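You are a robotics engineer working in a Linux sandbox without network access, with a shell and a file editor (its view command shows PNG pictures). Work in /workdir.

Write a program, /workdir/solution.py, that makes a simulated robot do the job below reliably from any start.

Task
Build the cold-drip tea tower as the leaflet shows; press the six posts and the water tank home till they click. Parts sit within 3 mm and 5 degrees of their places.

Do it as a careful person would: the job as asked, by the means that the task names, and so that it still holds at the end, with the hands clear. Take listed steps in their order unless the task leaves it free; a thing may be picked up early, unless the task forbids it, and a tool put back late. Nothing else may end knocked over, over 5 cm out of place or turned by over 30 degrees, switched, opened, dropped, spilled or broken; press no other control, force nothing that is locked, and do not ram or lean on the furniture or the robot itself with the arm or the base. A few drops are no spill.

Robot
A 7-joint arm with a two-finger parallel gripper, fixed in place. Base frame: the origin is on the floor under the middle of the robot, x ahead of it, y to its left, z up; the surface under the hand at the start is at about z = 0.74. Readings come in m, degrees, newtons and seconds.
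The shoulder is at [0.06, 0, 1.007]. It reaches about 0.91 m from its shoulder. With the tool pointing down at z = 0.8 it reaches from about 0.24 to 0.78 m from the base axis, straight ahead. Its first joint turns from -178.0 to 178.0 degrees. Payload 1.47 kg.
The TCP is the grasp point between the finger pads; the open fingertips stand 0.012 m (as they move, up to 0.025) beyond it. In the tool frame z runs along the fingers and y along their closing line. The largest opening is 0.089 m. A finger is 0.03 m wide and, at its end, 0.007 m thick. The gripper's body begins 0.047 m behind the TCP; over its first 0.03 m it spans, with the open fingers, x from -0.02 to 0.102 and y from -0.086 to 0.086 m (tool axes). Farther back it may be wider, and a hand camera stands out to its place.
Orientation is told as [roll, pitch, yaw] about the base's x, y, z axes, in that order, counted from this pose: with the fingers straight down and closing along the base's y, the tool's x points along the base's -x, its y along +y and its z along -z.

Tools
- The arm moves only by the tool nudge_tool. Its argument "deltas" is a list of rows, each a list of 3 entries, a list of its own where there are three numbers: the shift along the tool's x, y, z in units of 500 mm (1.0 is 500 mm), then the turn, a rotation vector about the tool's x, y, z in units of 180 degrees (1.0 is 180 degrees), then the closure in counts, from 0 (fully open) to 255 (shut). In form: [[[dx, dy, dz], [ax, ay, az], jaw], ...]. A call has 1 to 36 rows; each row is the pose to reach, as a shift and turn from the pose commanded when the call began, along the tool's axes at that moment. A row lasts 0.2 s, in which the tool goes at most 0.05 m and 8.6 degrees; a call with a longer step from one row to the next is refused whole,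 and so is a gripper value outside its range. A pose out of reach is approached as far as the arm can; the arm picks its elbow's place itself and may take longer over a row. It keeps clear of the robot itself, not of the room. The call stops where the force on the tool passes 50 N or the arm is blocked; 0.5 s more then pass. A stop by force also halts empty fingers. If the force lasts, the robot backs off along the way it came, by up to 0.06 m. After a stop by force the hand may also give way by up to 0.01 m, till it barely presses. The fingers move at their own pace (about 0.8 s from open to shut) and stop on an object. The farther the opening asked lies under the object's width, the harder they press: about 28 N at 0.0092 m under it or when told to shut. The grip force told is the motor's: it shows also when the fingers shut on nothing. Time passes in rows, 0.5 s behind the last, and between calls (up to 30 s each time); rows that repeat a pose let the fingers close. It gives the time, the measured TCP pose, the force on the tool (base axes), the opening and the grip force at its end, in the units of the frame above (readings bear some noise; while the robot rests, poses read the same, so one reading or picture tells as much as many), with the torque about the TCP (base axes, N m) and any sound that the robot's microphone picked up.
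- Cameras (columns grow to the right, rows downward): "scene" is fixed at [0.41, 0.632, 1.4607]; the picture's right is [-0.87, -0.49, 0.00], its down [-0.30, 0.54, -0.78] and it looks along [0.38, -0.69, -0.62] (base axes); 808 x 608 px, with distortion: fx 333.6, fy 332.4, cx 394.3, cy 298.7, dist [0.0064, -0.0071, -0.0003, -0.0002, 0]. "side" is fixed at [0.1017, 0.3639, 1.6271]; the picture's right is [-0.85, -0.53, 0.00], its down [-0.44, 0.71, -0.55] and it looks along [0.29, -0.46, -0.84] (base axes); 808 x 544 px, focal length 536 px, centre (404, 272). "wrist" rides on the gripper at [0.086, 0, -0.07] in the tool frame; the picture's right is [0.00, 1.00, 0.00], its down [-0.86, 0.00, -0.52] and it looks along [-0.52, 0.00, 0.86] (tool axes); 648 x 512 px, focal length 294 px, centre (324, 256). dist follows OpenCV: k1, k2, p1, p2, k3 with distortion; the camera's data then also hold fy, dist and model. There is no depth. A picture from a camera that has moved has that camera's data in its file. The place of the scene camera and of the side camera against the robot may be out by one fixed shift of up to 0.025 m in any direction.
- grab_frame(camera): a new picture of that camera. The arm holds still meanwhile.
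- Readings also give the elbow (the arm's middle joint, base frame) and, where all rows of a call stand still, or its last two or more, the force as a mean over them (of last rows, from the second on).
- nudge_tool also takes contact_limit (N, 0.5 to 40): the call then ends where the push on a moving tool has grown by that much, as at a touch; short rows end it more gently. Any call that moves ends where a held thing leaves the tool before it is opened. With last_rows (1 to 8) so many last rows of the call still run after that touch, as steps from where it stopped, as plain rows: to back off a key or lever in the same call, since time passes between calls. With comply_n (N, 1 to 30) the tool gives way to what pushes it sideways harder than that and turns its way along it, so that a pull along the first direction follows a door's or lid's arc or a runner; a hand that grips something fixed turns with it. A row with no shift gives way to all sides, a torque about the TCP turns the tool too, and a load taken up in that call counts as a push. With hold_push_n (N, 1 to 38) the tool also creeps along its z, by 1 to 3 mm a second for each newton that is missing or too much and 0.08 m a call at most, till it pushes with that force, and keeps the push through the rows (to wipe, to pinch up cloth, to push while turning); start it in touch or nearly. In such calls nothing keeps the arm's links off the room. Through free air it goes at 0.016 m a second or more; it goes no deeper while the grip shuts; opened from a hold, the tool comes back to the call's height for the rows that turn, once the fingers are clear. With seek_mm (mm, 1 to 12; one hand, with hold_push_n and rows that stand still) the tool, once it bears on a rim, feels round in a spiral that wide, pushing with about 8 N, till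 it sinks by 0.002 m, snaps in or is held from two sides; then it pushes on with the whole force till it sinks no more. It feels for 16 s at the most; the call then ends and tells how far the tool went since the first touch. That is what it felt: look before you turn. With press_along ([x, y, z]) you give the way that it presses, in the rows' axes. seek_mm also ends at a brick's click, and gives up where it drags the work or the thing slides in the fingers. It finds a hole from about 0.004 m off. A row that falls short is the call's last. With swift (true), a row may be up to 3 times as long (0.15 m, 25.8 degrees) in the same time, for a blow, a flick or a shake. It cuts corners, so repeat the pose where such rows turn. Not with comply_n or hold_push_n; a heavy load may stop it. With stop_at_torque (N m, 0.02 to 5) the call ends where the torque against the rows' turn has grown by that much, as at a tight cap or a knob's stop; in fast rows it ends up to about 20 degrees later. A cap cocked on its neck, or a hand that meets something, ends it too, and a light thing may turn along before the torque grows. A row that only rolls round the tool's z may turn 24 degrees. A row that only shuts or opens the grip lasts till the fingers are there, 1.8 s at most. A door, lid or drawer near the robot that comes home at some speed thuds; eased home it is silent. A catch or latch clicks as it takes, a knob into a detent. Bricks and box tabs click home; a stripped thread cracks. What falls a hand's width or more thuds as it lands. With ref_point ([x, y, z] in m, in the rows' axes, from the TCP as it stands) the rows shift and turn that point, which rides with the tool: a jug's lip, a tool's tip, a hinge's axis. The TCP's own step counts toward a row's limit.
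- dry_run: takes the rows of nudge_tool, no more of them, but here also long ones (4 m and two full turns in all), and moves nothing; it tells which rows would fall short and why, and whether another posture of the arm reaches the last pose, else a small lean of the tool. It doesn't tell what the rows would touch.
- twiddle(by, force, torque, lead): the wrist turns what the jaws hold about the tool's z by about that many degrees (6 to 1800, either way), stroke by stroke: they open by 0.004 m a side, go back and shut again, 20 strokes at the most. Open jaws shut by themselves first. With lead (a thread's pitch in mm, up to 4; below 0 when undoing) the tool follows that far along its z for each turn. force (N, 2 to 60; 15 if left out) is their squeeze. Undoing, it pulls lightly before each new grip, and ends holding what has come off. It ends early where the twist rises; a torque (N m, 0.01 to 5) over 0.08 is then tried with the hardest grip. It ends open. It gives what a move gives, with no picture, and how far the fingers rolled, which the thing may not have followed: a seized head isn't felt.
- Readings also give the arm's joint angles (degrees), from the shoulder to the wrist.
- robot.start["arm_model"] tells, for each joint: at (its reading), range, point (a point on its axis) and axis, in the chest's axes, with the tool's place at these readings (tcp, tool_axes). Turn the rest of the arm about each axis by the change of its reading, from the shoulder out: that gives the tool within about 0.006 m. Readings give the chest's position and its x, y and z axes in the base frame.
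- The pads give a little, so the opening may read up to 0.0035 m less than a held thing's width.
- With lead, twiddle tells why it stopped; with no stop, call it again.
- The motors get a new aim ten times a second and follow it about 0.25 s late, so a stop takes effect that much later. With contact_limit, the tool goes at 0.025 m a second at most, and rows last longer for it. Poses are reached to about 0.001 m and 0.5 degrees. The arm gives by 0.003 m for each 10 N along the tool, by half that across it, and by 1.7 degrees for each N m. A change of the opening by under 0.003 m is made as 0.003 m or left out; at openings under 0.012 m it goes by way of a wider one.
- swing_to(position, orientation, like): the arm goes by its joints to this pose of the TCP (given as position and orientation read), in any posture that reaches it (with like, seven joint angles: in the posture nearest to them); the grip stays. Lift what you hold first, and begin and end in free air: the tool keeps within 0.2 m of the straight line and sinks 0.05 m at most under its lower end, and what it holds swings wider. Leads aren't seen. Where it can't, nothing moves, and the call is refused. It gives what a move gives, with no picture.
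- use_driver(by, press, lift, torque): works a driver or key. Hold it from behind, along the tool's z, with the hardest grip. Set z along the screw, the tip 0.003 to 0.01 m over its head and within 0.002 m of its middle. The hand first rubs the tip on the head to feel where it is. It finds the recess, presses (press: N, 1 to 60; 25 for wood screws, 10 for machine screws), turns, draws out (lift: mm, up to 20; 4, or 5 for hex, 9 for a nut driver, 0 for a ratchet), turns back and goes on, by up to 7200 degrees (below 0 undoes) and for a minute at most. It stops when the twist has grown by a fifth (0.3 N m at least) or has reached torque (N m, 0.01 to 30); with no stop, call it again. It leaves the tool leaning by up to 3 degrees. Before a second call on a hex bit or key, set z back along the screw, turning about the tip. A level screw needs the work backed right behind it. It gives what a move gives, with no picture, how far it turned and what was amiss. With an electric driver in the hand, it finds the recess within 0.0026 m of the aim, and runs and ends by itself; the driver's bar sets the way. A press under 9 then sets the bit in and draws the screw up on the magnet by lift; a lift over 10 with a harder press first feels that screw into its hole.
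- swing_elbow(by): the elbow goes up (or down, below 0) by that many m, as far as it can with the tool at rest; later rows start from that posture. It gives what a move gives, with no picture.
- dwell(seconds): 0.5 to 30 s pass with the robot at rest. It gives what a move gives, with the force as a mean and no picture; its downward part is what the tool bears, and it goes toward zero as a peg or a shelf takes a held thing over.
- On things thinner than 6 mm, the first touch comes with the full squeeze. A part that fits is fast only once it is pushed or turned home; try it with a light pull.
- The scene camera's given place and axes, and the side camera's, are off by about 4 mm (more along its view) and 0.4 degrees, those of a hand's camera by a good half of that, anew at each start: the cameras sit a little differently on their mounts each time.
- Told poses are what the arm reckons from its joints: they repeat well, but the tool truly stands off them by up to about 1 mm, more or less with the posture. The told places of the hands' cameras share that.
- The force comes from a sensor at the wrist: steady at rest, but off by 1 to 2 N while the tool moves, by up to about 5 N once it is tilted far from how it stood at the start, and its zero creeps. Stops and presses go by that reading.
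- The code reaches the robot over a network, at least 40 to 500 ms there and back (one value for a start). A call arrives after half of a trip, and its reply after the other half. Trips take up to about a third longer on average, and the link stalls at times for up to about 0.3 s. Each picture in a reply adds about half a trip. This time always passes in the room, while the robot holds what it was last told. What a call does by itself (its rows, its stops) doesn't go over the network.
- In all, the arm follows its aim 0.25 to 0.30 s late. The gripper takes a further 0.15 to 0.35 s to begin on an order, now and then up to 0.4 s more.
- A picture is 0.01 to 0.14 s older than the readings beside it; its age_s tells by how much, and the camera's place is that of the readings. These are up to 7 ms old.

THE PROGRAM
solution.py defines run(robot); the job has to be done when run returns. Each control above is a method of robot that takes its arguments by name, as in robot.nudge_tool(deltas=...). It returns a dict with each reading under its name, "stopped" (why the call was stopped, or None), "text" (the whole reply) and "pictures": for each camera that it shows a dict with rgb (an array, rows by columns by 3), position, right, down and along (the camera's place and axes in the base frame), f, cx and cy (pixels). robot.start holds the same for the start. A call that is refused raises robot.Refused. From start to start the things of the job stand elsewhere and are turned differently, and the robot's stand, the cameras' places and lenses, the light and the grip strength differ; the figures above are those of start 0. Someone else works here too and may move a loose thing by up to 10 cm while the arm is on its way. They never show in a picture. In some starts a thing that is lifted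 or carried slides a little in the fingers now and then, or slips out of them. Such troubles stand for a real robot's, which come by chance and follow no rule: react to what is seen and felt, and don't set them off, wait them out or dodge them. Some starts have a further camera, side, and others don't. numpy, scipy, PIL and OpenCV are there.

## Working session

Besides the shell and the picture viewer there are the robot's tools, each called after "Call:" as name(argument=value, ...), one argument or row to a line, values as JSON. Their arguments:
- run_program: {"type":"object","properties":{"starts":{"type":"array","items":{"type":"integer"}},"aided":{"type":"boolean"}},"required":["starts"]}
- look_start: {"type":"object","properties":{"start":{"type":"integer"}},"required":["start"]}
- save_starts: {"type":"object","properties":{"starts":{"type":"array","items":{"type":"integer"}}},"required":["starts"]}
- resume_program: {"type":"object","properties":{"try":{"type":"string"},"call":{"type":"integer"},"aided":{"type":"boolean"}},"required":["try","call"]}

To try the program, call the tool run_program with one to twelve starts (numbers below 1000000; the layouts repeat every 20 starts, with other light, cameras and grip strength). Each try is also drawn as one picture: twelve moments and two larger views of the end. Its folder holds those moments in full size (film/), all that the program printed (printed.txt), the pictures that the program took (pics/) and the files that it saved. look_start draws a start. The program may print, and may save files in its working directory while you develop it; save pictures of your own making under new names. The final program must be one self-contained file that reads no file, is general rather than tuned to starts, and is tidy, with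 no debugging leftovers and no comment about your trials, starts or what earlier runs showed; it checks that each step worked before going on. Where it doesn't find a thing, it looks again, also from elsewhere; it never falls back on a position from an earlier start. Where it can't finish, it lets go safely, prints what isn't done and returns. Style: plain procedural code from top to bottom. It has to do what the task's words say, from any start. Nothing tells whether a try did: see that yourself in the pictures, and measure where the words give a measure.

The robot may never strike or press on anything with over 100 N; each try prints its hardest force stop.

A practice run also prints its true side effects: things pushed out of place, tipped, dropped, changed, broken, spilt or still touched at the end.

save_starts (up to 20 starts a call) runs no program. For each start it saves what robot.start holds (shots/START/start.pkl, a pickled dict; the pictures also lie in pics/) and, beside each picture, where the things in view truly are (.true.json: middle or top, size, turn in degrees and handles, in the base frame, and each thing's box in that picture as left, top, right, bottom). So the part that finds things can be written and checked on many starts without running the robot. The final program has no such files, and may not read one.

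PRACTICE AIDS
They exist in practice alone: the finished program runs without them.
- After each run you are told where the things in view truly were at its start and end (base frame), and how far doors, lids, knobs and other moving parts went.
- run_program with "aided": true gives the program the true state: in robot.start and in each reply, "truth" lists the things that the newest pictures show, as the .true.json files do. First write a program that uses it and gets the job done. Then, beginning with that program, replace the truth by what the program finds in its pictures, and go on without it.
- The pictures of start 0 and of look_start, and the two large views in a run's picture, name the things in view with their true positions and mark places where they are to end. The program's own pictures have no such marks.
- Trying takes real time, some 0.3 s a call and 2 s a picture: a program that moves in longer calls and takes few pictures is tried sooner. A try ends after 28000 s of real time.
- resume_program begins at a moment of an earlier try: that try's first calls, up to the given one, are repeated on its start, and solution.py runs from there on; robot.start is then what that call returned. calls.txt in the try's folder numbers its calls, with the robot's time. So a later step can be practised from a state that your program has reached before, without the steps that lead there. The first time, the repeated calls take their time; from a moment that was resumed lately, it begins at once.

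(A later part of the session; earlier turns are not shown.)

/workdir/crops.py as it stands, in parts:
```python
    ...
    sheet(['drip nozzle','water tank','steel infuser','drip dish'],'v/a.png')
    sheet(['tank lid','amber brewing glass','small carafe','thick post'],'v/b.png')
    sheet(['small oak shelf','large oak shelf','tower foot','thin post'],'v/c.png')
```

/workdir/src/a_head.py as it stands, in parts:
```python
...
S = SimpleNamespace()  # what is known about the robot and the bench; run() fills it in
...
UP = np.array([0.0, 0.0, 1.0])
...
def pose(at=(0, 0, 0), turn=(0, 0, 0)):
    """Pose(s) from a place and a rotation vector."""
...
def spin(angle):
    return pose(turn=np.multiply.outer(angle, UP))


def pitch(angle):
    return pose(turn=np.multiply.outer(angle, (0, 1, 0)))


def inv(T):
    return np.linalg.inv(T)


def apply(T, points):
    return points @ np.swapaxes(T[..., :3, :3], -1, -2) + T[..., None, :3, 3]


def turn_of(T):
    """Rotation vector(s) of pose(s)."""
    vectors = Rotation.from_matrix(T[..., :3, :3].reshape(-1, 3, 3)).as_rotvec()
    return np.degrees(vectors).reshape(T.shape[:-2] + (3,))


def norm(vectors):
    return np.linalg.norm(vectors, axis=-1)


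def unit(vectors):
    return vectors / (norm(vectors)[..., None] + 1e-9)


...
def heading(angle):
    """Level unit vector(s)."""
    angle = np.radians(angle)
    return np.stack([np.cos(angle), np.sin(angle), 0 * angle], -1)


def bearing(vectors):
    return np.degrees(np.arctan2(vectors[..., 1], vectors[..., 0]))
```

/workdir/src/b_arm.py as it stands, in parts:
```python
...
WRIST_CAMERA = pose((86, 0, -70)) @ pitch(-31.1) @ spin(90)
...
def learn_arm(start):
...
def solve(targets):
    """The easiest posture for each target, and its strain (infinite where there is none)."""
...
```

View /workdir/v/m.png

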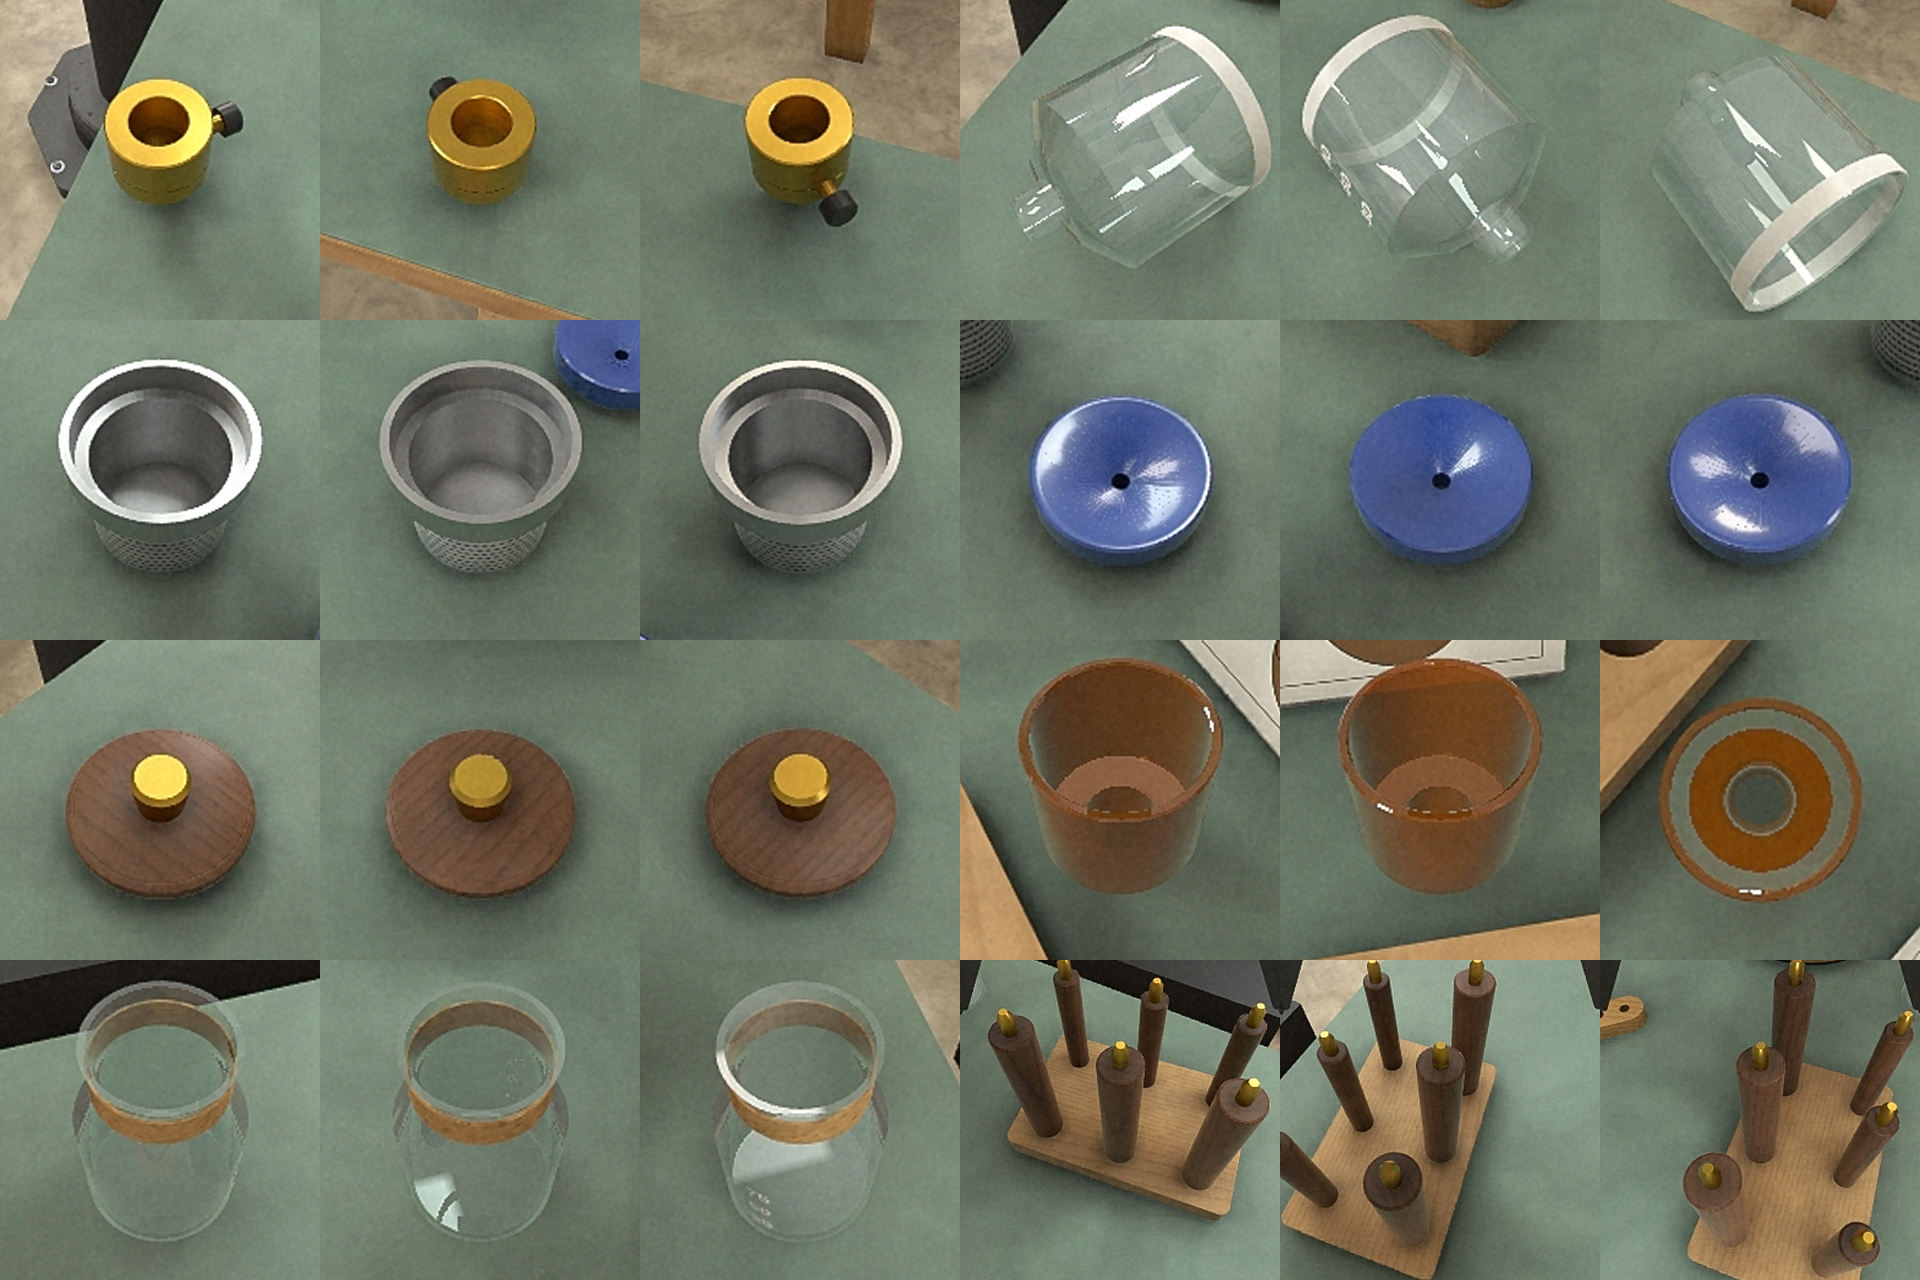

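View /workdir/v/m2.png

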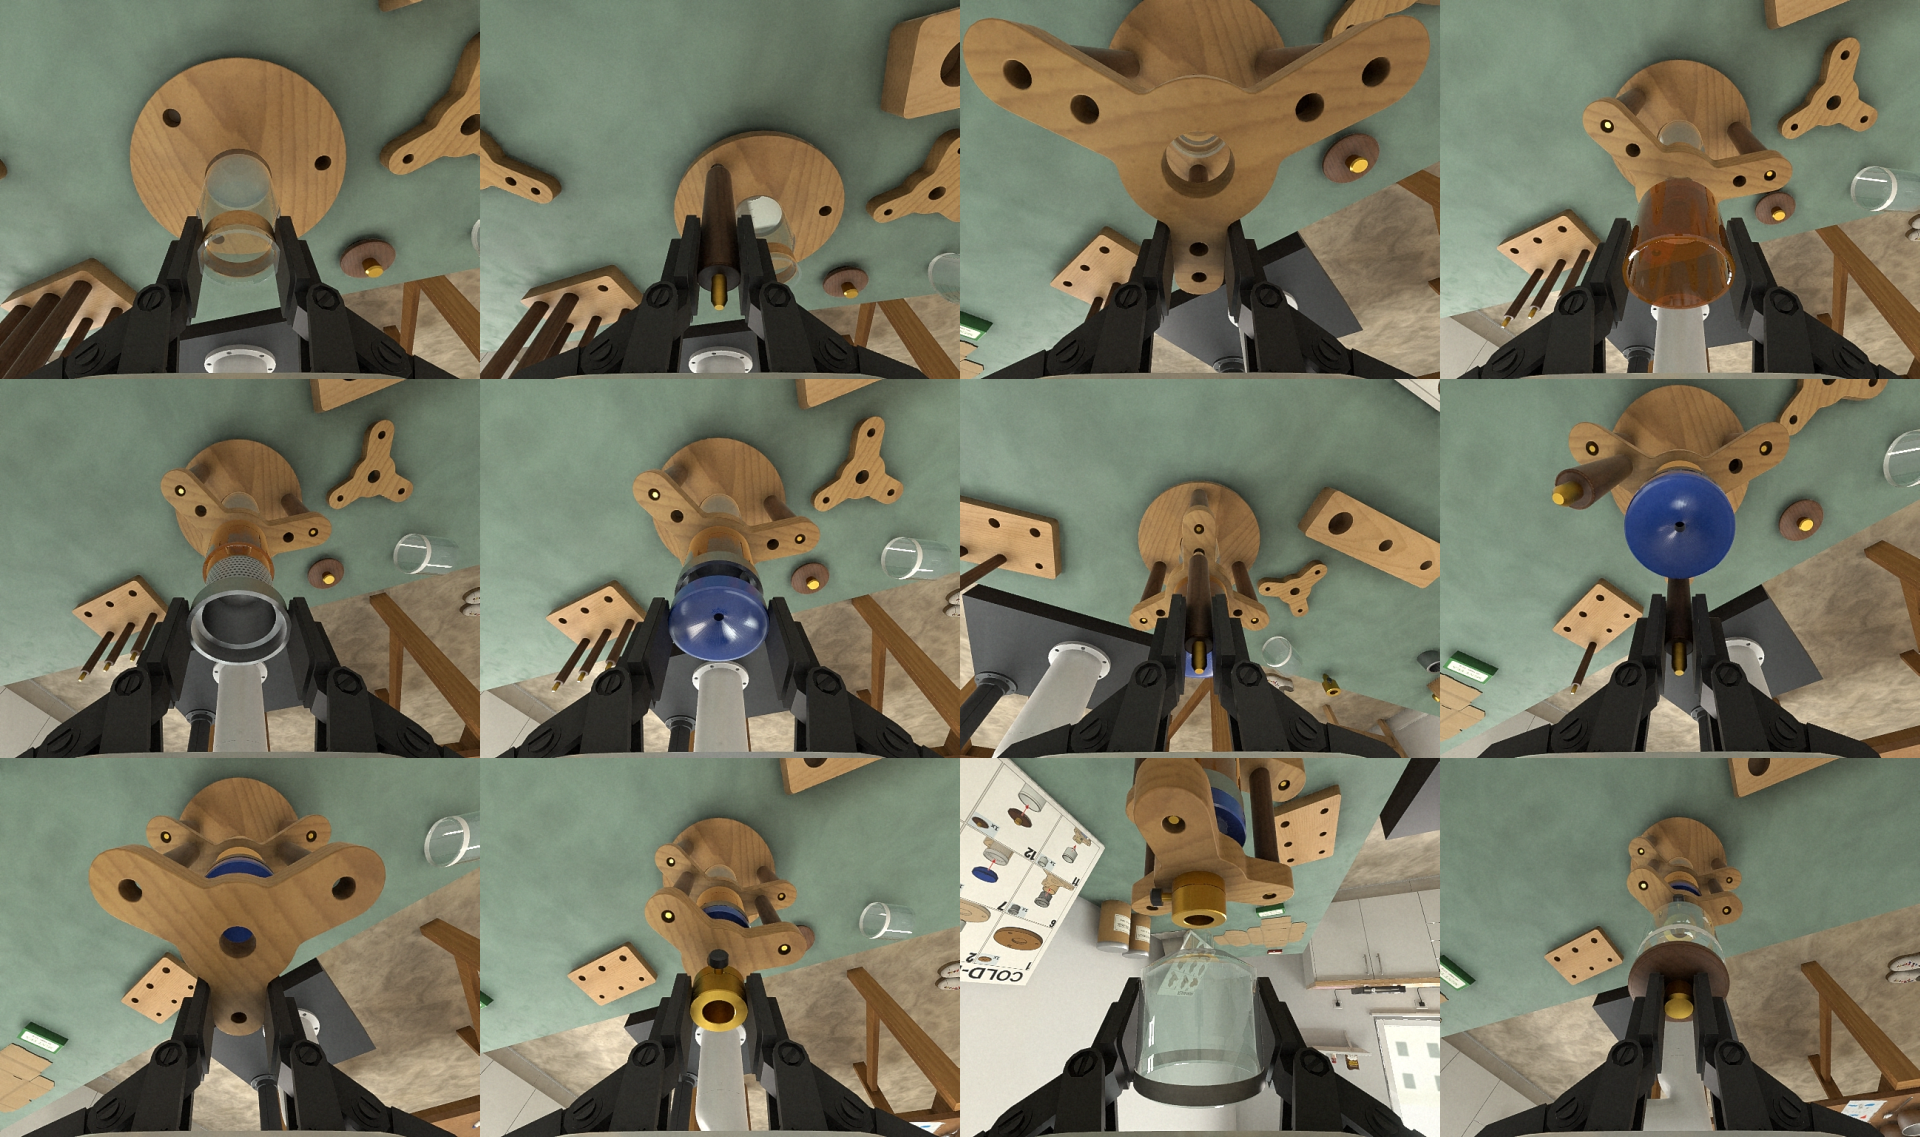

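```bash
cd /workdir; cat > src/c_shapes.py <<'E'


# ---------------------------------------------------------------- the parts' shapes

# Turned parts: corners (radius, height) from the bottom up and back to the axis,
# and one letter per stretch between them for what it is made of.
SKINS = dict(o="oak", w="walnut", b="brass", a="amber", s="steel", u="blue", k="cork", h="white", d="dark", g="glass")
OUTLINES = {
    "foot": ([(0, 0), (86, 0), (86, 22), (27.4, 22), (27.4, 15), (0, 15)], "ooooo"),
    "carafe": ([(0, 0), (26.5, 0), (26.5, 45), (19.8, 62), (19.8, 72), (21, 78), (0, 78)], "gggkg-"),
    "thick post": ([(0, 0), (6, 0), (6, 10), (10.5, 10), (10.5, 108.5), (3.5, 108.5), (3.5, 118), (1.8, 122), (0, 122)],
                   "wwwwwbbb"),
    "thin post": ([(0, 0), (4.5, 0), (4.5, 10), (7.5, 10), (7.5, 92.5), (3.5, 92.5), (3.5, 102), (1.8, 106), (0, 106)],
                  "wwwwwbbb"),
    "amber glass": ([(0, 0), (13.8, 0), (13.8, 22), (26, 22), (26, 70), (23.2, 70), (23.2, 25.5), (11.6, 25.5), (0, 25.5)],
                    "-aaaaaa-"),
    "infuser": ([(0, 0), (22.5, 0), (22.5, 35), (27, 35), (27, 47), (24.5, 47), (24.5, 37.5), (20.5, 37.5), (20.5, 2), (0, 2)],
                "sssssssss"),
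    "dish": ([(0, 0), (23.7, 0), (23.7, 7.5), (27, 7.5), (27, 17), (2.8, 8.2), (0, 8.2)], "uuuuud"),
    "nozzle": ([(0, 0), (3, 0), (7, 9), (7, 21), (15, 21), (15, 42), (8.35, 42), (8.35, 28), (0, 28)], "bbbbbbbb"),
    "tank": ([(0, 0), (7.9, 0), (7.9, 12.5), (29, 21.8), (29.2, 63.8), (29.2, 70), (0, 70)], "ggggh-"),
    "lid": ([(0, 0), (25.3, 0), (25.3, 7.5), (29.5, 7.5), (29.5, 13), (7, 13), (8.8, 25.5), (7.5, 27), (0, 27)], "wwwwwbbb"),
}
KNOB = ([(0, 21), (4.7, 21), (4.7, 27), (0, 27)], "ddd")
KNOB_POSE = pose((0, 0, 27)) @ pitch(90)
# Shelves: radius of the hub, and distance to the middle of an arm's round end.
SHELVES = {"large shelf": (33, 70), "small shelf": (26, 47)}
SHELF_HEIGHT, ARM_RADIUS = 15.0, 14.0
# Holes: distance from the axis, radius and the heights at which they show.
HOLES = {
    "foot": [(68, 6.35, [22])],
    "large shelf": [(0, 14.85, [0, 15]), (46, 4.8, [15]), (68, 4.2, [0, 15])],
    "small shelf": [(0, 7.85, [0, 15]), (46, 4.25, [0, 15])],
}
CLEAR = ("carafe", "tank")
FIELD_STEP, FIELD_MARGIN = 0.25, 40


def revolve(rows, count):
    """Copies of samples (each a few vectors) spread round the z axis."""
    rows = np.array(rows, float)
    turns = spin(np.arange(count) * 360 / count)[:, None, :3, :3]
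    return (rows @ np.swapaxes(turns, -1, -2)).reshape(-1, *rows.shape[1:])


def ring_count(radius):
    return int(np.clip(1.6 * radius, 12, 72))


def lathe(corners, skins):
    """Samples and distance function of a turned piece.

    An edge sample is a point, the edge's direction and the normals of the two faces that meet there.
    A face sample is a point, its normal, and comes with a skin.
    """
    corners = np.insert(np.array(corners, float), 1, 0, axis=1)
    ways = unit(np.diff(corners, axis=0))
    normals = np.cross((0, 1, 0), ways)
    edges, faces, face_skins = [], [], []
    for k, skin in enumerate(skins):
        start, end = corners[k:k + 2]
        if k and (skin != skins[k - 1] or ways[k] @ ways[k - 1] < 0.9):
            edges.append(revolve([[start, (0, 1, 0), normals[k - 1], normals[k] + 0.2 * ways[k] * (ways[k] @ ways[k - 1] > 0.9)]], ring_count(start[0])))
        count = int(np.ceil(norm(end - start) / 4))
        for point in start + (end - start) * (np.arange(count)[:, None] + 0.5) / count:
            if skin != "-":
                faces.append(revolve([[point, normals[k]]], int(np.ceil(1.5 * point[0])) + 2))
                face_skins += [skin] * len(faces[-1])
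                if abs(ways[k, 2]) > 0.3:
                    edges.append(revolve([[point, ways[k], *apply(spin(np.array([2.5, -2.5])), normals[k:k + 1])[:, 0]]], 72))
    low = -corners[:, 0].max() - FIELD_MARGIN, -FIELD_MARGIN
    size = np.array([-2 * low[0], corners[:, 2].max() + 2 * FIELD_MARGIN]) / FIELD_STEP
    section = np.vstack([corners[:, ::2], corners[::-1, ::2] * (-1, 1)])
    solid = cv2.fillPoly(np.zeros(size[::-1].astype(int), np.uint8), [np.int32(np.round((section - low) / FIELD_STEP))], 1)
    field = FIELD_STEP * (cv2.distanceTransform(1 - solid, cv2.DIST_L2, 0) - cv2.distanceTransform(solid, cv2.DIST_L2, 0))

    def distance(points):
        column = (np.hypot(points[..., 0], points[..., 1]) - low[0]) / FIELD_STEP + 0.5
        row = (points[..., 2] - low[1]) / FIELD_STEP + 0.5
        return field[np.clip(row, 0, len(field) - 1).astype(int), np.minimum(column, field.shape[1] - 1).astype(int)]

    return np.vstack(edges), np.vstack(faces), face_skins, distance


def shelf(hub, reach):
    """Samples and distance function of a three-armed shelf."""
    def flat_distance(points):
        radius = np.hypot(points[..., 0], points[..., 1])
        arm = radius[..., None] * heading((bearing(points) + 60) % 120 - 60)
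        return np.minimum(radius - hub, np.hypot(np.maximum(arm[..., 0] - reach, 0), arm[..., 1]) - ARM_RADIUS)

    def distance(points):
        both = np.stack([flat_distance(points), np.abs(points[..., 2] - SHELF_HEIGHT / 2) - SHELF_HEIGHT / 2], -1)
        return norm(np.maximum(both, 0)) + np.minimum(both.max(-1), 0)

    rim = [(hub * way, way) for way in heading(np.arange(4.0, 120, 8))]
    rim += [((reach, 0, 0) + ARM_RADIUS * way, way) for way in heading(np.arange(-90.0, 91, 18))]
    rim += [((x, side * ARM_RADIUS, 0), (0, side, 0)) for x in range(reach - 4, 0, -4) for side in (1, -1)]
    rim = revolve(rim, 3)
    points, out = rim[flat_distance(rim[:, 0]) > -0.01].transpose(1, 0, 2)
    grid = np.mgrid[-90:90:4, -90:90:4, :1].reshape(3, -1).T
    grid = grid[flat_distance(grid) < -1]
    edges, faces = [], []
    for height, way in ((0, -UP), (SHELF_HEIGHT, UP)):
        edges.append(np.stack([points + height * UP, np.cross(UP, out), out, way + 0 * out], 1))
        faces.append(np.stack([grid + height * UP, way + 0 * grid], 1))
        faces.append(np.stack([points + height * UP - 2 * way, out], 1))
    faces = np.vstack(faces)
    return np.vstack(edges), faces, ["o"] * len(faces), distance


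def make_shape(kind):
    edges, faces, skins, distance = shelf(*SHELVES[kind]) if kind in SHELVES else lathe(*OUTLINES[kind])
    skins = np.array(skins)
    for offset, radius, heights in HOLES.get(kind, []):
        for height in heights:
            ring = revolve([[(radius, 0, height), (0, 1, 0), UP if height else -UP, (-1, 0, 0)]], 24)
            ring[:, 0, 0] += offset
            edges = np.vstack([edges, revolve(ring, 3 if offset else 1)])
        for way in heading(np.array([0.0, 120, 240])):
            skins[norm((faces[:, 0] - offset * way)[:, :2]) < radius] = "d" if offset else "g"
    if kind == "nozzle":
        knob_edges, knob_faces, knob_skins, knob_distance = lathe(*KNOB)
        body_distance = distance
        edges = np.vstack([edges, carry(KNOB_POSE, knob_edges)])
        faces = np.vstack([faces, carry(KNOB_POSE, knob_faces)])
        skins = np.append(skins, knob_skins)

        def distance(points):
            return np.minimum(body_distance(points), knob_distance(apply(inv(KNOB_POSE), points)))

    middle = UP * faces[:, 0, 2].max() / 2
    return SimpleNamespace(edges=edges, faces=faces, skins=np.array([list(SKINS).index(s) for s in skins]),
                           distance=distance, middle=middle, radius=norm(edges[:, 0] - middle).max())


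def carry(T, samples):
    """Samples (a point and some directions each) moved by a pose."""
    moved = samples @ T[:3, :3].T
    moved[:, 0] += T[:3, 3]
    return moved


SHAPES = {kind: make_shape(kind) for kind in (*OUTLINES, *SHELVES)}


def make_part(kind, T):
    return SimpleNamespace(kind=kind, shape=SHAPES[kind], pose=T)


def middle_of(part):
    return apply(part.pose, part.shape.middle[None])[0]


def distance_to(parts, points):
    """Distance from points to the nearest of the parts, up to FIELD_MARGIN."""
    nearest = np.full(points.shape[:-1], float(FIELD_MARGIN))
    for part in parts:
        near = ((points - middle_of(part)) ** 2).sum(-1) < (part.shape.radius + FIELD_MARGIN) ** 2
        nearest[near] = np.minimum(nearest[near], part.shape.distance(apply(inv(part.pose), points[near])))
    return nearest


def fingertip(opening):
    """How far the fingertips stand beyond the TCP."""
    return np.sqrt(55.0 ** 2 - (opening / 2 - 9.0) ** 2) - 30.0


def hand_balls(opening):
    """The hand as balls (x, y, z, radius) in the tool frame."""
    y, z = opening / 2, fingertip(opening)
    half = [(x, y + out, z - back, 2) for x in np.linspace(-13, 13, 5) for out in (2, 5.5) for back in (2, 7)]
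    half += [(x, y + out, z - back, 4) for x in (-11, -4, 4, 11) for out in (4, 12) for back in (13, 21, 29, 37, 45)]
    half += [(0, y + 11, z - 52, 12), (0, y + 21, z - 61, 12), (0, y + 32, z - 72, 12), (0, (y + 30) / 2, (z - 110) / 2, 12)]
    half += [(3.5, out, height, 24) for out in (10, 30) for height in (-68, -95, -125)]
    half += [(97, 9, -82, 19)]
    whole = [(-42, 0, -100, 24), (55, 0, -110, 12), (75, 0, -98, 12), (0, 0, -165, 40), (0, -38, -168, 18), (0, 0, -205, 40)]
    return np.vstack([half, np.multiply(half, (1, -1, 1, 1)), whole])
E
cat > src/d_sight.py <<'E'


# ---------------------------------------------------------------- pictures and fitting

def make_view(picture, opening):
    """What the fitting needs of a wrist picture."""
    told = pose(1000 * np.array(picture["position"]))
    told[:3, :3] = Rotation.from_matrix(np.transpose([picture[k] for k in ("right", "down", "along")])).as_matrix()
    image = np.log(cv2.GaussianBlur(picture["rgb"].astype(np.float32), (0, 0), 0.7) + 12)
    across, down = cv2.Scharr(image, -1, 1, 0) / 32, cv2.Scharr(image, -1, 0, 1) / 32
    slopes = np.dstack([(across ** 2 - down ** 2).sum(2), (2 * across * down).sum(2)])
    view = SimpleNamespace(told=told, tool=told @ inv(WRIST_CAMERA), image=image, slopes=slopes, focal=picture["f"],
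                           centre=np.array([picture["cx"], picture["cy"]]) - 0.5, open=np.ones(image.shape[:2], np.uint8))
    view.grain = np.median(np.sqrt(norm(slopes)))
    balls = hand_balls(opening)
    pixels, depths = project(view, apply(view.tool, balls[:, :3]))
    for pixel, depth, radius in zip(pixels, depths, balls[:, 3]):
        if depth > 2 * radius:
            cv2.circle(view.open, tuple(int(c) for c in pixel), int(view.focal * (radius + 1) / depth), 0, -1)
    return view


def camera_of(view):
    return view.told @ S.mount_error


def project(view, points):
    """Pixels and depths of points."""
    camera = camera_of(view)
    local = (points - camera[:3, 3]) @ camera[:3, :3]
    depths = local[..., 2]
    return view.centre + view.focal * local[..., :2] / np.maximum(depths, 1)[..., None], depths


def pick_pixels(image, pixels):
    """The image's values at pixels; beyond its border, those at the border."""
    column = np.clip(pixels[..., 0] + 0.5, 0, image.shape[1] - 1).astype(int)
    return image[np.clip(pixels[..., 1] + 0.5, 0, image.shape[0] - 1).astype(int), column]


def in_sight(view, points):
    """Which points lie in the picture and clear of the hand."""
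    pixels, depths = project(view, points)
    inside = (np.abs(pixels - view.centre) < view.centre - 4).all(-1) & (depths > 20)
    return inside & (pick_pixels(view.open, pixels) > 0)


def unhidden(view, points, screens):
    """Which points the camera sees past the given parts."""
    rays = unit(camera_of(view)[:3, 3] - points)
    steps = np.cumsum(np.linspace(1.5, 11, 36))
    screens = [part for part in screens if part.kind not in CLEAR]
    return in_sight(view, points) & (distance_to(screens, points[:, None] + steps[:, None] * rays[:, None]).min(1) > -0.6)


def visible_edges(view, parts, screens):
    """Points and directions of the parts' edges and outlines that show in the view."""
    found = []
    for part in parts:
        edges = carry(part.pose, part.shape.edges)
        facing = (edges[:, 2:] * (camera_of(view)[:3, 3] - edges[:, :1])).sum(-1) > 0
        smooth = (edges[:, 2] * edges[:, 3]).sum(-1) > 0.995
        found.append(edges[np.where(smooth, facing[:, 0] != facing[:, 1], facing.any(1) | (part.kind in CLEAR)), :2])
    edges = np.vstack(found)
    return edges[unhidden(view, edges[:, 0], parts + screens)]


def match_edges(view, edges, spread):
    """For each edge sample: the pixel offset of the likeliest edge in the picture, its weight (0 to 1),
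    and how the sample's own offset grows as it shifts in the room."""
    pixels, depths = project(view, edges[:, 0])
    along = unit(project(view, edges[:, 0] + 0.1 * edges[:, 1])[0] - pixels)
    normal = along[:, ::-1] * (1, -1)
    steps = np.arange(-2 * spread - 1, 2 * spread + 1.1, 0.5)
    line = np.float32(pixels[:, None] + steps[:, None] * normal[:, None])
    slopes = cv2.remap(view.slopes, line, None, cv2.INTER_CUBIC)
    double = np.stack([normal[:, 0] ** 2 - normal[:, 1] ** 2, 2 * normal[:, 0] * normal[:, 1]], -1)
    strength = np.sqrt(np.maximum((slopes * double[:, None]).sum(-1), 0))
    before, peak, after = strength[:, :-2], strength[:, 1:-1], strength[:, 2:]
    offsets = steps[1:-1] + 0.25 * (before - after) / np.minimum(before - 2 * peak + after, -1e-9)
    weights = (peak > np.maximum(before, after)) * peak ** 2 / (peak ** 2 + (3 * view.grain) ** 2)
    weights = weights * np.exp(-0.5 * (offsets / spread) ** 2)
    best = np.arange(len(edges)), (weights * peak ** 0.5).argmax(1)
    pull = np.column_stack([view.focal * normal, -(normal * (pixels - view.centre)).sum(1)]) / depths[:, None]
    return np.where(weights[best] > 0, offsets[best], 0), weights[best], pull @ camera_of(view)[:3, :3].T


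def levers(frame, points, pull):
    """How the offsets grow with a shift along, and a turn about, each of the frame's axes."""
    return np.hstack([pull @ frame[:3, :3], np.radians(np.cross(points - frame[:3, 3], pull)) @ frame[:3, :3]])


def refine(parts, views, frame, play, spreads=(3, 2, 1.4, 1, 0.7), screens=(), mount_play=1e-4):
    """Moves the parts as one till their edges lie on those in the views, and tells how well they do (0 to 1).

    play says how far they may be off along and about the frame's axes, mount_play the same for the camera's mount.
    """
    stiffness = 1 / np.append(play, mount_play * np.ones(6)) ** 2
    total, fit = np.zeros(12), 0.0
    for spread in spreads:
        shown = [(view, visible_edges(view, parts, list(screens))) for view in views]
        shown = [(view, edges) for view, edges in shown if len(edges)]
        if sum(len(edges) for _, edges in shown) < 15:
            return 0.0
        for _ in range(2):
            rows, offsets, weights = [], [], []
            for view, edges in shown:
                offset, weight, pull = match_edges(view, edges, spread)
                rows.append(np.hstack([levers(frame, edges[:, 0], pull), -levers(camera_of(view), edges[:, 0], pull)]))
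                offsets.append(offset)
                weights.append(weight)
            rows, offsets, weights = np.vstack(rows), np.hstack(offsets), np.hstack(weights)
            weighted = rows.T * weights / spread ** 2
            step = np.linalg.solve(weighted @ rows + np.diag(stiffness), weighted @ offsets - stiffness * total)
            total += step
            shift = frame @ pose(step[:3], step[3:6]) @ inv(frame)
            S.mount_error = S.mount_error @ pose(step[6:9], step[9:])
            for part in parts:
                part.pose = shift @ part.pose
            shown = [(view, carry(shift, edges)) for view, edges in shown]
            fit = weights.mean()
    return fit
E
cat > dev.py <<'E'
import glob,pickle,time,json,os,sys
_src=''.join(open(f).read() for f in sorted(glob.glob('/workdir/src/[a-w]_*.py')))
exec(compile(_src,'/workdir/main.py','exec')); open('/workdir/main.py','w').write(_src)
S.mount_error=np.eye(4); S.table=740.
learn_arm(pickle.load(open('/workdir/shots/0/start.pkl','rb')))
def mk(c,w=89.):
    v=make_view(c,w); v.rgb=c['rgb']; return v
def crop(v,parts,centre=None,half=60,size=320,screens=(),mask=False):
    centre=middle_of(parts[0]) if centre is None else centre
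    uv,d=project(v,centre); k=size/2/(half*v.focal/d)
    M=np.array([[k,0,size/2-uv[0]*k],[0,k,size/2-uv[1]*k]])
    im=v.rgb[...,::-1].copy()
    if mask: im[...,2]=np.where(v.open==0,np.minimum(255,im[...,2]+60.),im[...,2])
    im=cv2.warpAffine(im,M,(size,size),flags=cv2.INTER_CUBIC)
    if parts:
      e=visible_edges(v,parts,list(screens))
      if len(e):
        o,w,_=match_edges(v,e,.7)
        for p,ww in zip(project(v,e[:,0])[0]@M[:,:2].T+M[:,2],w): cv2.circle(im,(int(p[0]*16),int(p[1]*16)),14,(0,255,0) if ww>.4 else (255,0,255),-1,cv2.LINE_AA,4)
    return im
def full(v,parts,screens=(),mask=True,k=1.):
    im=v.rgb[...,::-1].copy()
    if mask: im[...,2]=np.where(v.open==0,np.minimum(255,im[...,2]+60.),im[...,2])
    im=cv2.resize(im,None,fx=k,fy=k,interpolation=cv2.INTER_CUBIC)
    if parts:
      e=visible_edges(v,parts,list(screens))
      if len(e):
        o,w,_=match_edges(v,e,.7)
        for p,ww in zip((project(v,e[:,0])[0]+.5)*k-.5,w): cv2.circle(im,(int(p[0]*16),int(p[1]*16)),10,(0,255,0) if ww>.4 else (255,0,255),-1,cv2.LINE_AA,4)
    return im
def sheet(ims,cols,name='v/m.png'):
    ims=list(ims)
    while len(ims)%cols: ims.append(0*ims[0])
    cv2.imwrite('/workdir/'+name,np.vstack([np.hstack(ims[i:i+cols]) for i in range(0,len(ims),cols)]))
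def label(im,t): cv2.putText(im,t,(3,14),0,.45,(0,255,255),1); return im
np.set_printoptions(precision=2,suppress=True,linewidth=170)
E
cat > a.py <<'E'
from dev import *
V=pickle.load(open('runs/007_start0/views.pkl','rb'))
M=[]
for tag,c,p,R,w in V:
    T=pose(1000*p); T[:3,:3]=R; M.append(inv(T)@mk(c).told)
M=inv(WRIST_CAMERA)@np.array(M); print(M[:,:3,3].mean(0),turn_of(M).mean(0))
V=pickle.load(open('runs/004_start0/views.pkl','rb'))
views=[mk(c) for _,c in V]
foot=make_part('foot',pose((421.4,-123.8,740))@spin(23.5))
t=time.time()
print(refine([foot],views[29:34],foot.pose,(5,5,5,.01,.01,5),spreads=(5,3,2,1.4,1,.7),mount_play=np.array([3,3,3,.5,.5,.5])),time.time()-t,foot.pose[:3,3],S.mount_error[:3,3],turn_of(S.mount_error))
ya=np.degrees(np.arctan2(118.99-135.35,611.7-545.74));yb=np.degrees(np.arctan2(-313.29+302.95,450.05-405.18))
P={'foot':(foot.pose,29,34),'nozzle':(pose((228.4,-519.1,740))@spin(46),0,5),'tank':(pose((251.4,-403.8,768.9))@spin(63.95)@pitch(90),5,10),'infuser':(pose((354.3,-485.5,740)),10,15),'dish':(pose((442.1,-498.5,740)),15,20),'small shelf':(pose((405.2,-303,740))@spin(yb),20,25),'lid':(pose((271.4,-224.9,740)),25,29),'amber glass':(pose((599.5,-298.7,740)),34,38),'carafe':(pose((270.8,-59.9,740)),38,42),'large shelf':(pose((545.7,135.4,740))@spin(ya),42,47),'thick post':(pose((339.7,145.4,747)),47,52),'thin post':(pose((284.3,137.7,747)),52,56)}
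ims=[]
for k,(T,a,b) in P.items():
    p=make_part(k,T); t=time.time()
    f=refine([p],views[a:b],p.pose,(5,5,5,5,5,10))
    print(k,'%.2f %.2fs'%(f,time.time()-t),p.pose[:3,3]-T[:3,3],turn_of(p.pose@inv(T)),len(p.shape.edges),len(p.shape.faces))
    ims+=[crop(views[i],[p],half=p.shape.radius*1.15,mask=True) for i in (a,a+1)]
sheet(ims,6)
pickle.dump((P,S.mount_error),open('p4.pkl','wb'))
E
python a.py
```

```text
[ 0.38  0.49 -0.43] [-0.05  0.01  0.04]
0.8219038581897251 0.0630488395690918 [ 421.41 -123.87  739.23] [ 0.73 -1.34  2.55] [ 0.26 -0.05  0.38]
foot 0.82 0.05s [-0.01 -0.   -0.  ] [-0.01  0.03 -0.  ] 878 3823
nozzle 0.64 0.03s [ 0.11 -0.36 -0.36] [-0.46 -0.28 -1.13] 1418 434
tank 0.39 0.04s [ 0.1   0.02 -0.18] [-1.04 -2.46  0.17] 1818 851
infuser 0.69 0.05s [ 0.06 -0.03 -0.26] [-0.01 -0.02 -5.44] 2028 1246
dish 0.67 0.03s [ 0.31 -0.35 -0.96] [-1.17 -1.38 -3.55] 1036 544
small shelf 0.82 0.06s [-0.05  0.05 -0.52] [-0.03  0.05  0.23] 372 740
lid 0.60 0.03s [ 0.31 -0.08 -1.62] [-0.42 -0.71 -0.92] 860 678
amber glass 0.59 0.03s [ 0.47  0.16 -0.55] [ 0.15 -0.45 -6.87] 2378 1328
carafe 0.47 0.03s [-0.02  0.03 -0.23] [ 0.07  0.01 -5.69] 1721 1008
large shelf 0.83 0.08s [ 0.09 -0.09 -0.36] [-0.1   0.02  0.2 ] 504 1124
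thick post 0.59 0.04s [ 0.16 -0.01 -0.37] [ 0.02 -0.05 -8.15] 2456 594
thin post 0.61 0.03s [ 0.1  -0.23 -0.17] [-0.09  0.05 37.48] 2160 396
```

View /workdir/v/m.png

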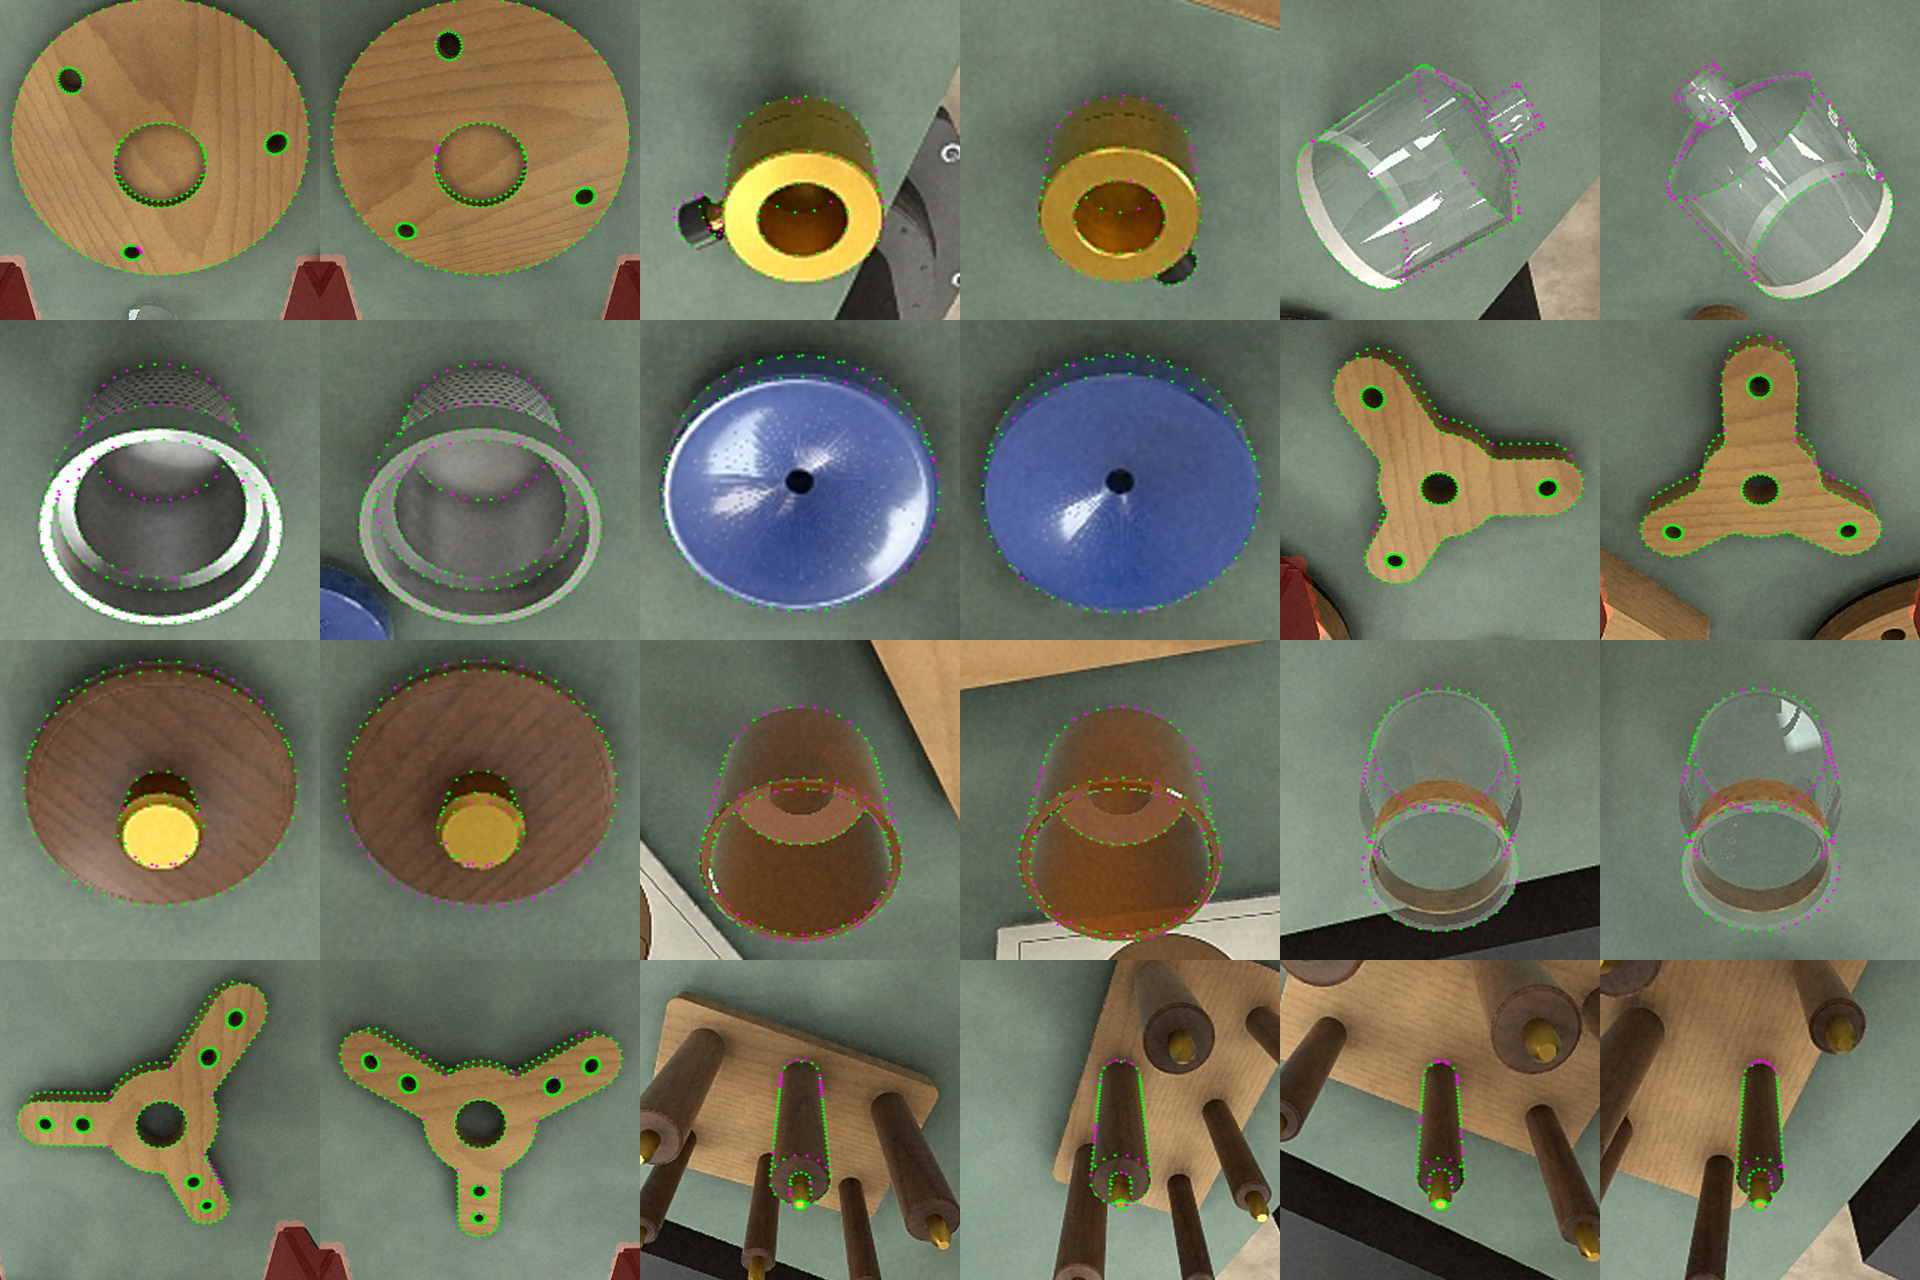

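```bash
cd /workdir; python - <<'E'
s=open('src/d_sight.py').read()
old=s[s.index('    image = np.log(cv2'):s.index('    slopes = np.dstack')]
new='''    image = cv2.GaussianBlur(picture["rgb"].astype(np.float32), (0, 0), 0.7)
    level = 32 * (cv2.GaussianBlur(image.mean(2), (0, 0), 5)[..., None] + 40)
    across, down = cv2.Scharr(image, -1, 1, 0) / level, cv2.Scharr(image, -1, 0, 1) / level
'''
open('src/d_sight.py','w').write(s.replace(old,new))
E
cat > a.py <<'E'
from dev import *
import dev
for r in ('runs/010_start30','runs/010_start31','runs/010_start32'):
    out,_=pickle.load(open(r+'/data.pkl','rb'))
    M=np.array([inv(T)@mk(c).told@inv(pitch(-31.1)@spin(90)) for _,c,T,w in out]); print(M[:,:3,3].mean(0),M[:,:3,3].std(0),turn_of(M).mean(0),turn_of(M).std(0))
V=pickle.load(open('runs/004_start0/views.pkl','rb')); views=[mk(c) for _,c in V]
P,_=pickle.load(open('p4.pkl','rb'))
parts={k:make_part(k,T) for k,(T,a,b) in P.items()}
for it in range(3):
  for k in ('foot','large shelf','small shelf'): refine([parts[k]],views[P[k][1]:P[k][2]],parts[k].pose,(5,5,5,.01,.01,5))
  ps=[parts[k] for k in ('foot','large shelf','small shelf')]
  refine(ps,views[29:34]+views[42:47]+views[20:25],ps[0].pose,(5,5,5,.01,.01,1),mount_play=np.array([3,3,3,.5,.5,.5]))
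print(S.mount_error[:3,3],turn_of(S.mount_error),[p.pose[2,3].round(2) for p in ps])
pickle.dump((P,S.mount_error),open('p4.pkl','wb'))
for k in OUTLINES:
    C=np.array(OUTLINES[k][0],float); C0=C.copy(); sk=OUTLINES[k][1]; p=parts[k]; vs=views[P[k][1]:P[k][2]]
    if k!='tank': p.pose[2,3]=739.7+7*('post' in k)
    for it in range(6):
        OUTLINES[k]=(C.tolist(),sk); SHAPES[k]=p.shape=make_shape(k)
        f=refine([p],vs,p.pose,(5,5,5,3,3,.01) if k=='tank' else (5,5,.01,.01,.01,.01),spreads=(1.4,1))
        E0=lathe(C,sk)[0]; D=[]
        for i in range(len(C)):
            for j in (0,1):
                C2=C.copy(); C2[i,j]+=1e-5*(C[i,0]>0); 
                E=lathe(C2,sk)[0]
                if len(E)!=len(E0): C2=2*C-C2; E=lathe(C2,sk)[0]; D.append(-(E[:,0]-E0[:,0])/1e-5 if len(E)==len(E0) else 0*E0[:,0])
                else: D.append((E[:,0]-E0[:,0])/1e-5)
        D=np.array(D)@p.pose[:3,:3].T; W=carry(p.pose,E0); A=[];b=[];w=[]
        for v in vs:
            e=visible_edges(v,[p],[]); 
            from scipy.spatial import cKDTree
            d,ix=cKDTree(W[:,0]).query(e[:,0]); e=e[d<1e-6]; ix=ix[d<1e-6]
            o,ww,pull=match_edges(v,e,1.5 if it<3 else 1); A.append((D[:,ix]*pull).sum(-1).T); b.append(o); w.append(ww)
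        A=np.vstack(A);b=np.hstack(b);w=np.hstack(w)
        st=np.linalg.solve(A.T*w@A+2*np.eye(A.shape[1]),A.T*w@b-2*(C-C0).ravel()); C=C+st.reshape(-1,2)
        info=np.sqrt(np.diag(np.linalg.inv(A.T*w@A+2*np.eye(A.shape[1])))).reshape(-1,2)
    print(k,'%.2f'%f,' '.join('(%.1f,%.1f)%s'%(*c,'' if i.max()<.35 else '?') for c,i in zip(C[1:-1],info[1:-1])))
E
python a.py
```

```text
[ 85.76  -0.4  -70.38] [0.6  0.55 0.28] [-0.01 -0.09 -0.12] [0.13 0.11 0.11]
[ 85.93  -0.08 -70.44] [0.26 0.51 0.26] [ 0.01 -0.03 -0.02] [0.06 0.05 0.06]
[ 85.97  -0.12 -70.23] [0.36 0.77 0.22] [ 0.07 -0.04 -0.1 ] [0.08 0.05 0.06]
[ 0.56 -1.45  2.53] [0.21 0.02 0.19] [np.float64(739.46), np.float64(739.73), np.float64(739.8)]
foot 0.92 (86.0,0.0)? (85.9,21.7) (27.3,21.7) (28.4,12.6)
carafe 0.61 (26.3,0.9) (26.7,44.8)? (19.5,61.2) (19.9,72.0)? (21.0,78.0)
thick post 0.78 (6.8,-0.0)? (6.0,10.0)? (9.8,9.8)? (10.5,108.2) (3.3,108.5) (3.6,118.4) (1.7,122.0)
thin post 0.81 (3.8,0.6)? (4.5,10.0)? (7.0,10.4)? (7.4,92.1) (3.1,92.8)? (3.5,102.6) (1.8,106.1)
amber glass 0.75 (13.8,0.0)? (13.8,22.0)? (25.8,23.0)? (25.9,69.6) (23.2,70.0) (23.1,26.5) (11.6,25.5)?
infuser 0.79 (22.1,2.2)? (23.8,34.9)? (26.4,34.6)? (27.1,47.1) (24.5,47.0) (24.2,38.0) (20.3,37.8) (20.6,2.9)?
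dish 0.75 (24.6,0.4)? (23.7,7.5)? (26.9,7.1)? (26.7,16.8) (2.8,8.2)?
nozzle 0.76 (4.0,-0.3)? (7.1,9.0)? (7.0,21.0)? (14.7,20.8)? (14.8,41.9) (8.3,42.1) (9.0,27.4)?
tank 0.48 (6.2,0.9) (7.7,12.6) (29.1,21.7) (29.1,63.6)? (29.4,70.0)
lid 0.81 (25.1,0.1)? (25.3,7.5)? (29.4,7.5)? (29.3,11.1) (7.4,12.8)? (8.7,24.3) (7.5,27.1)
```

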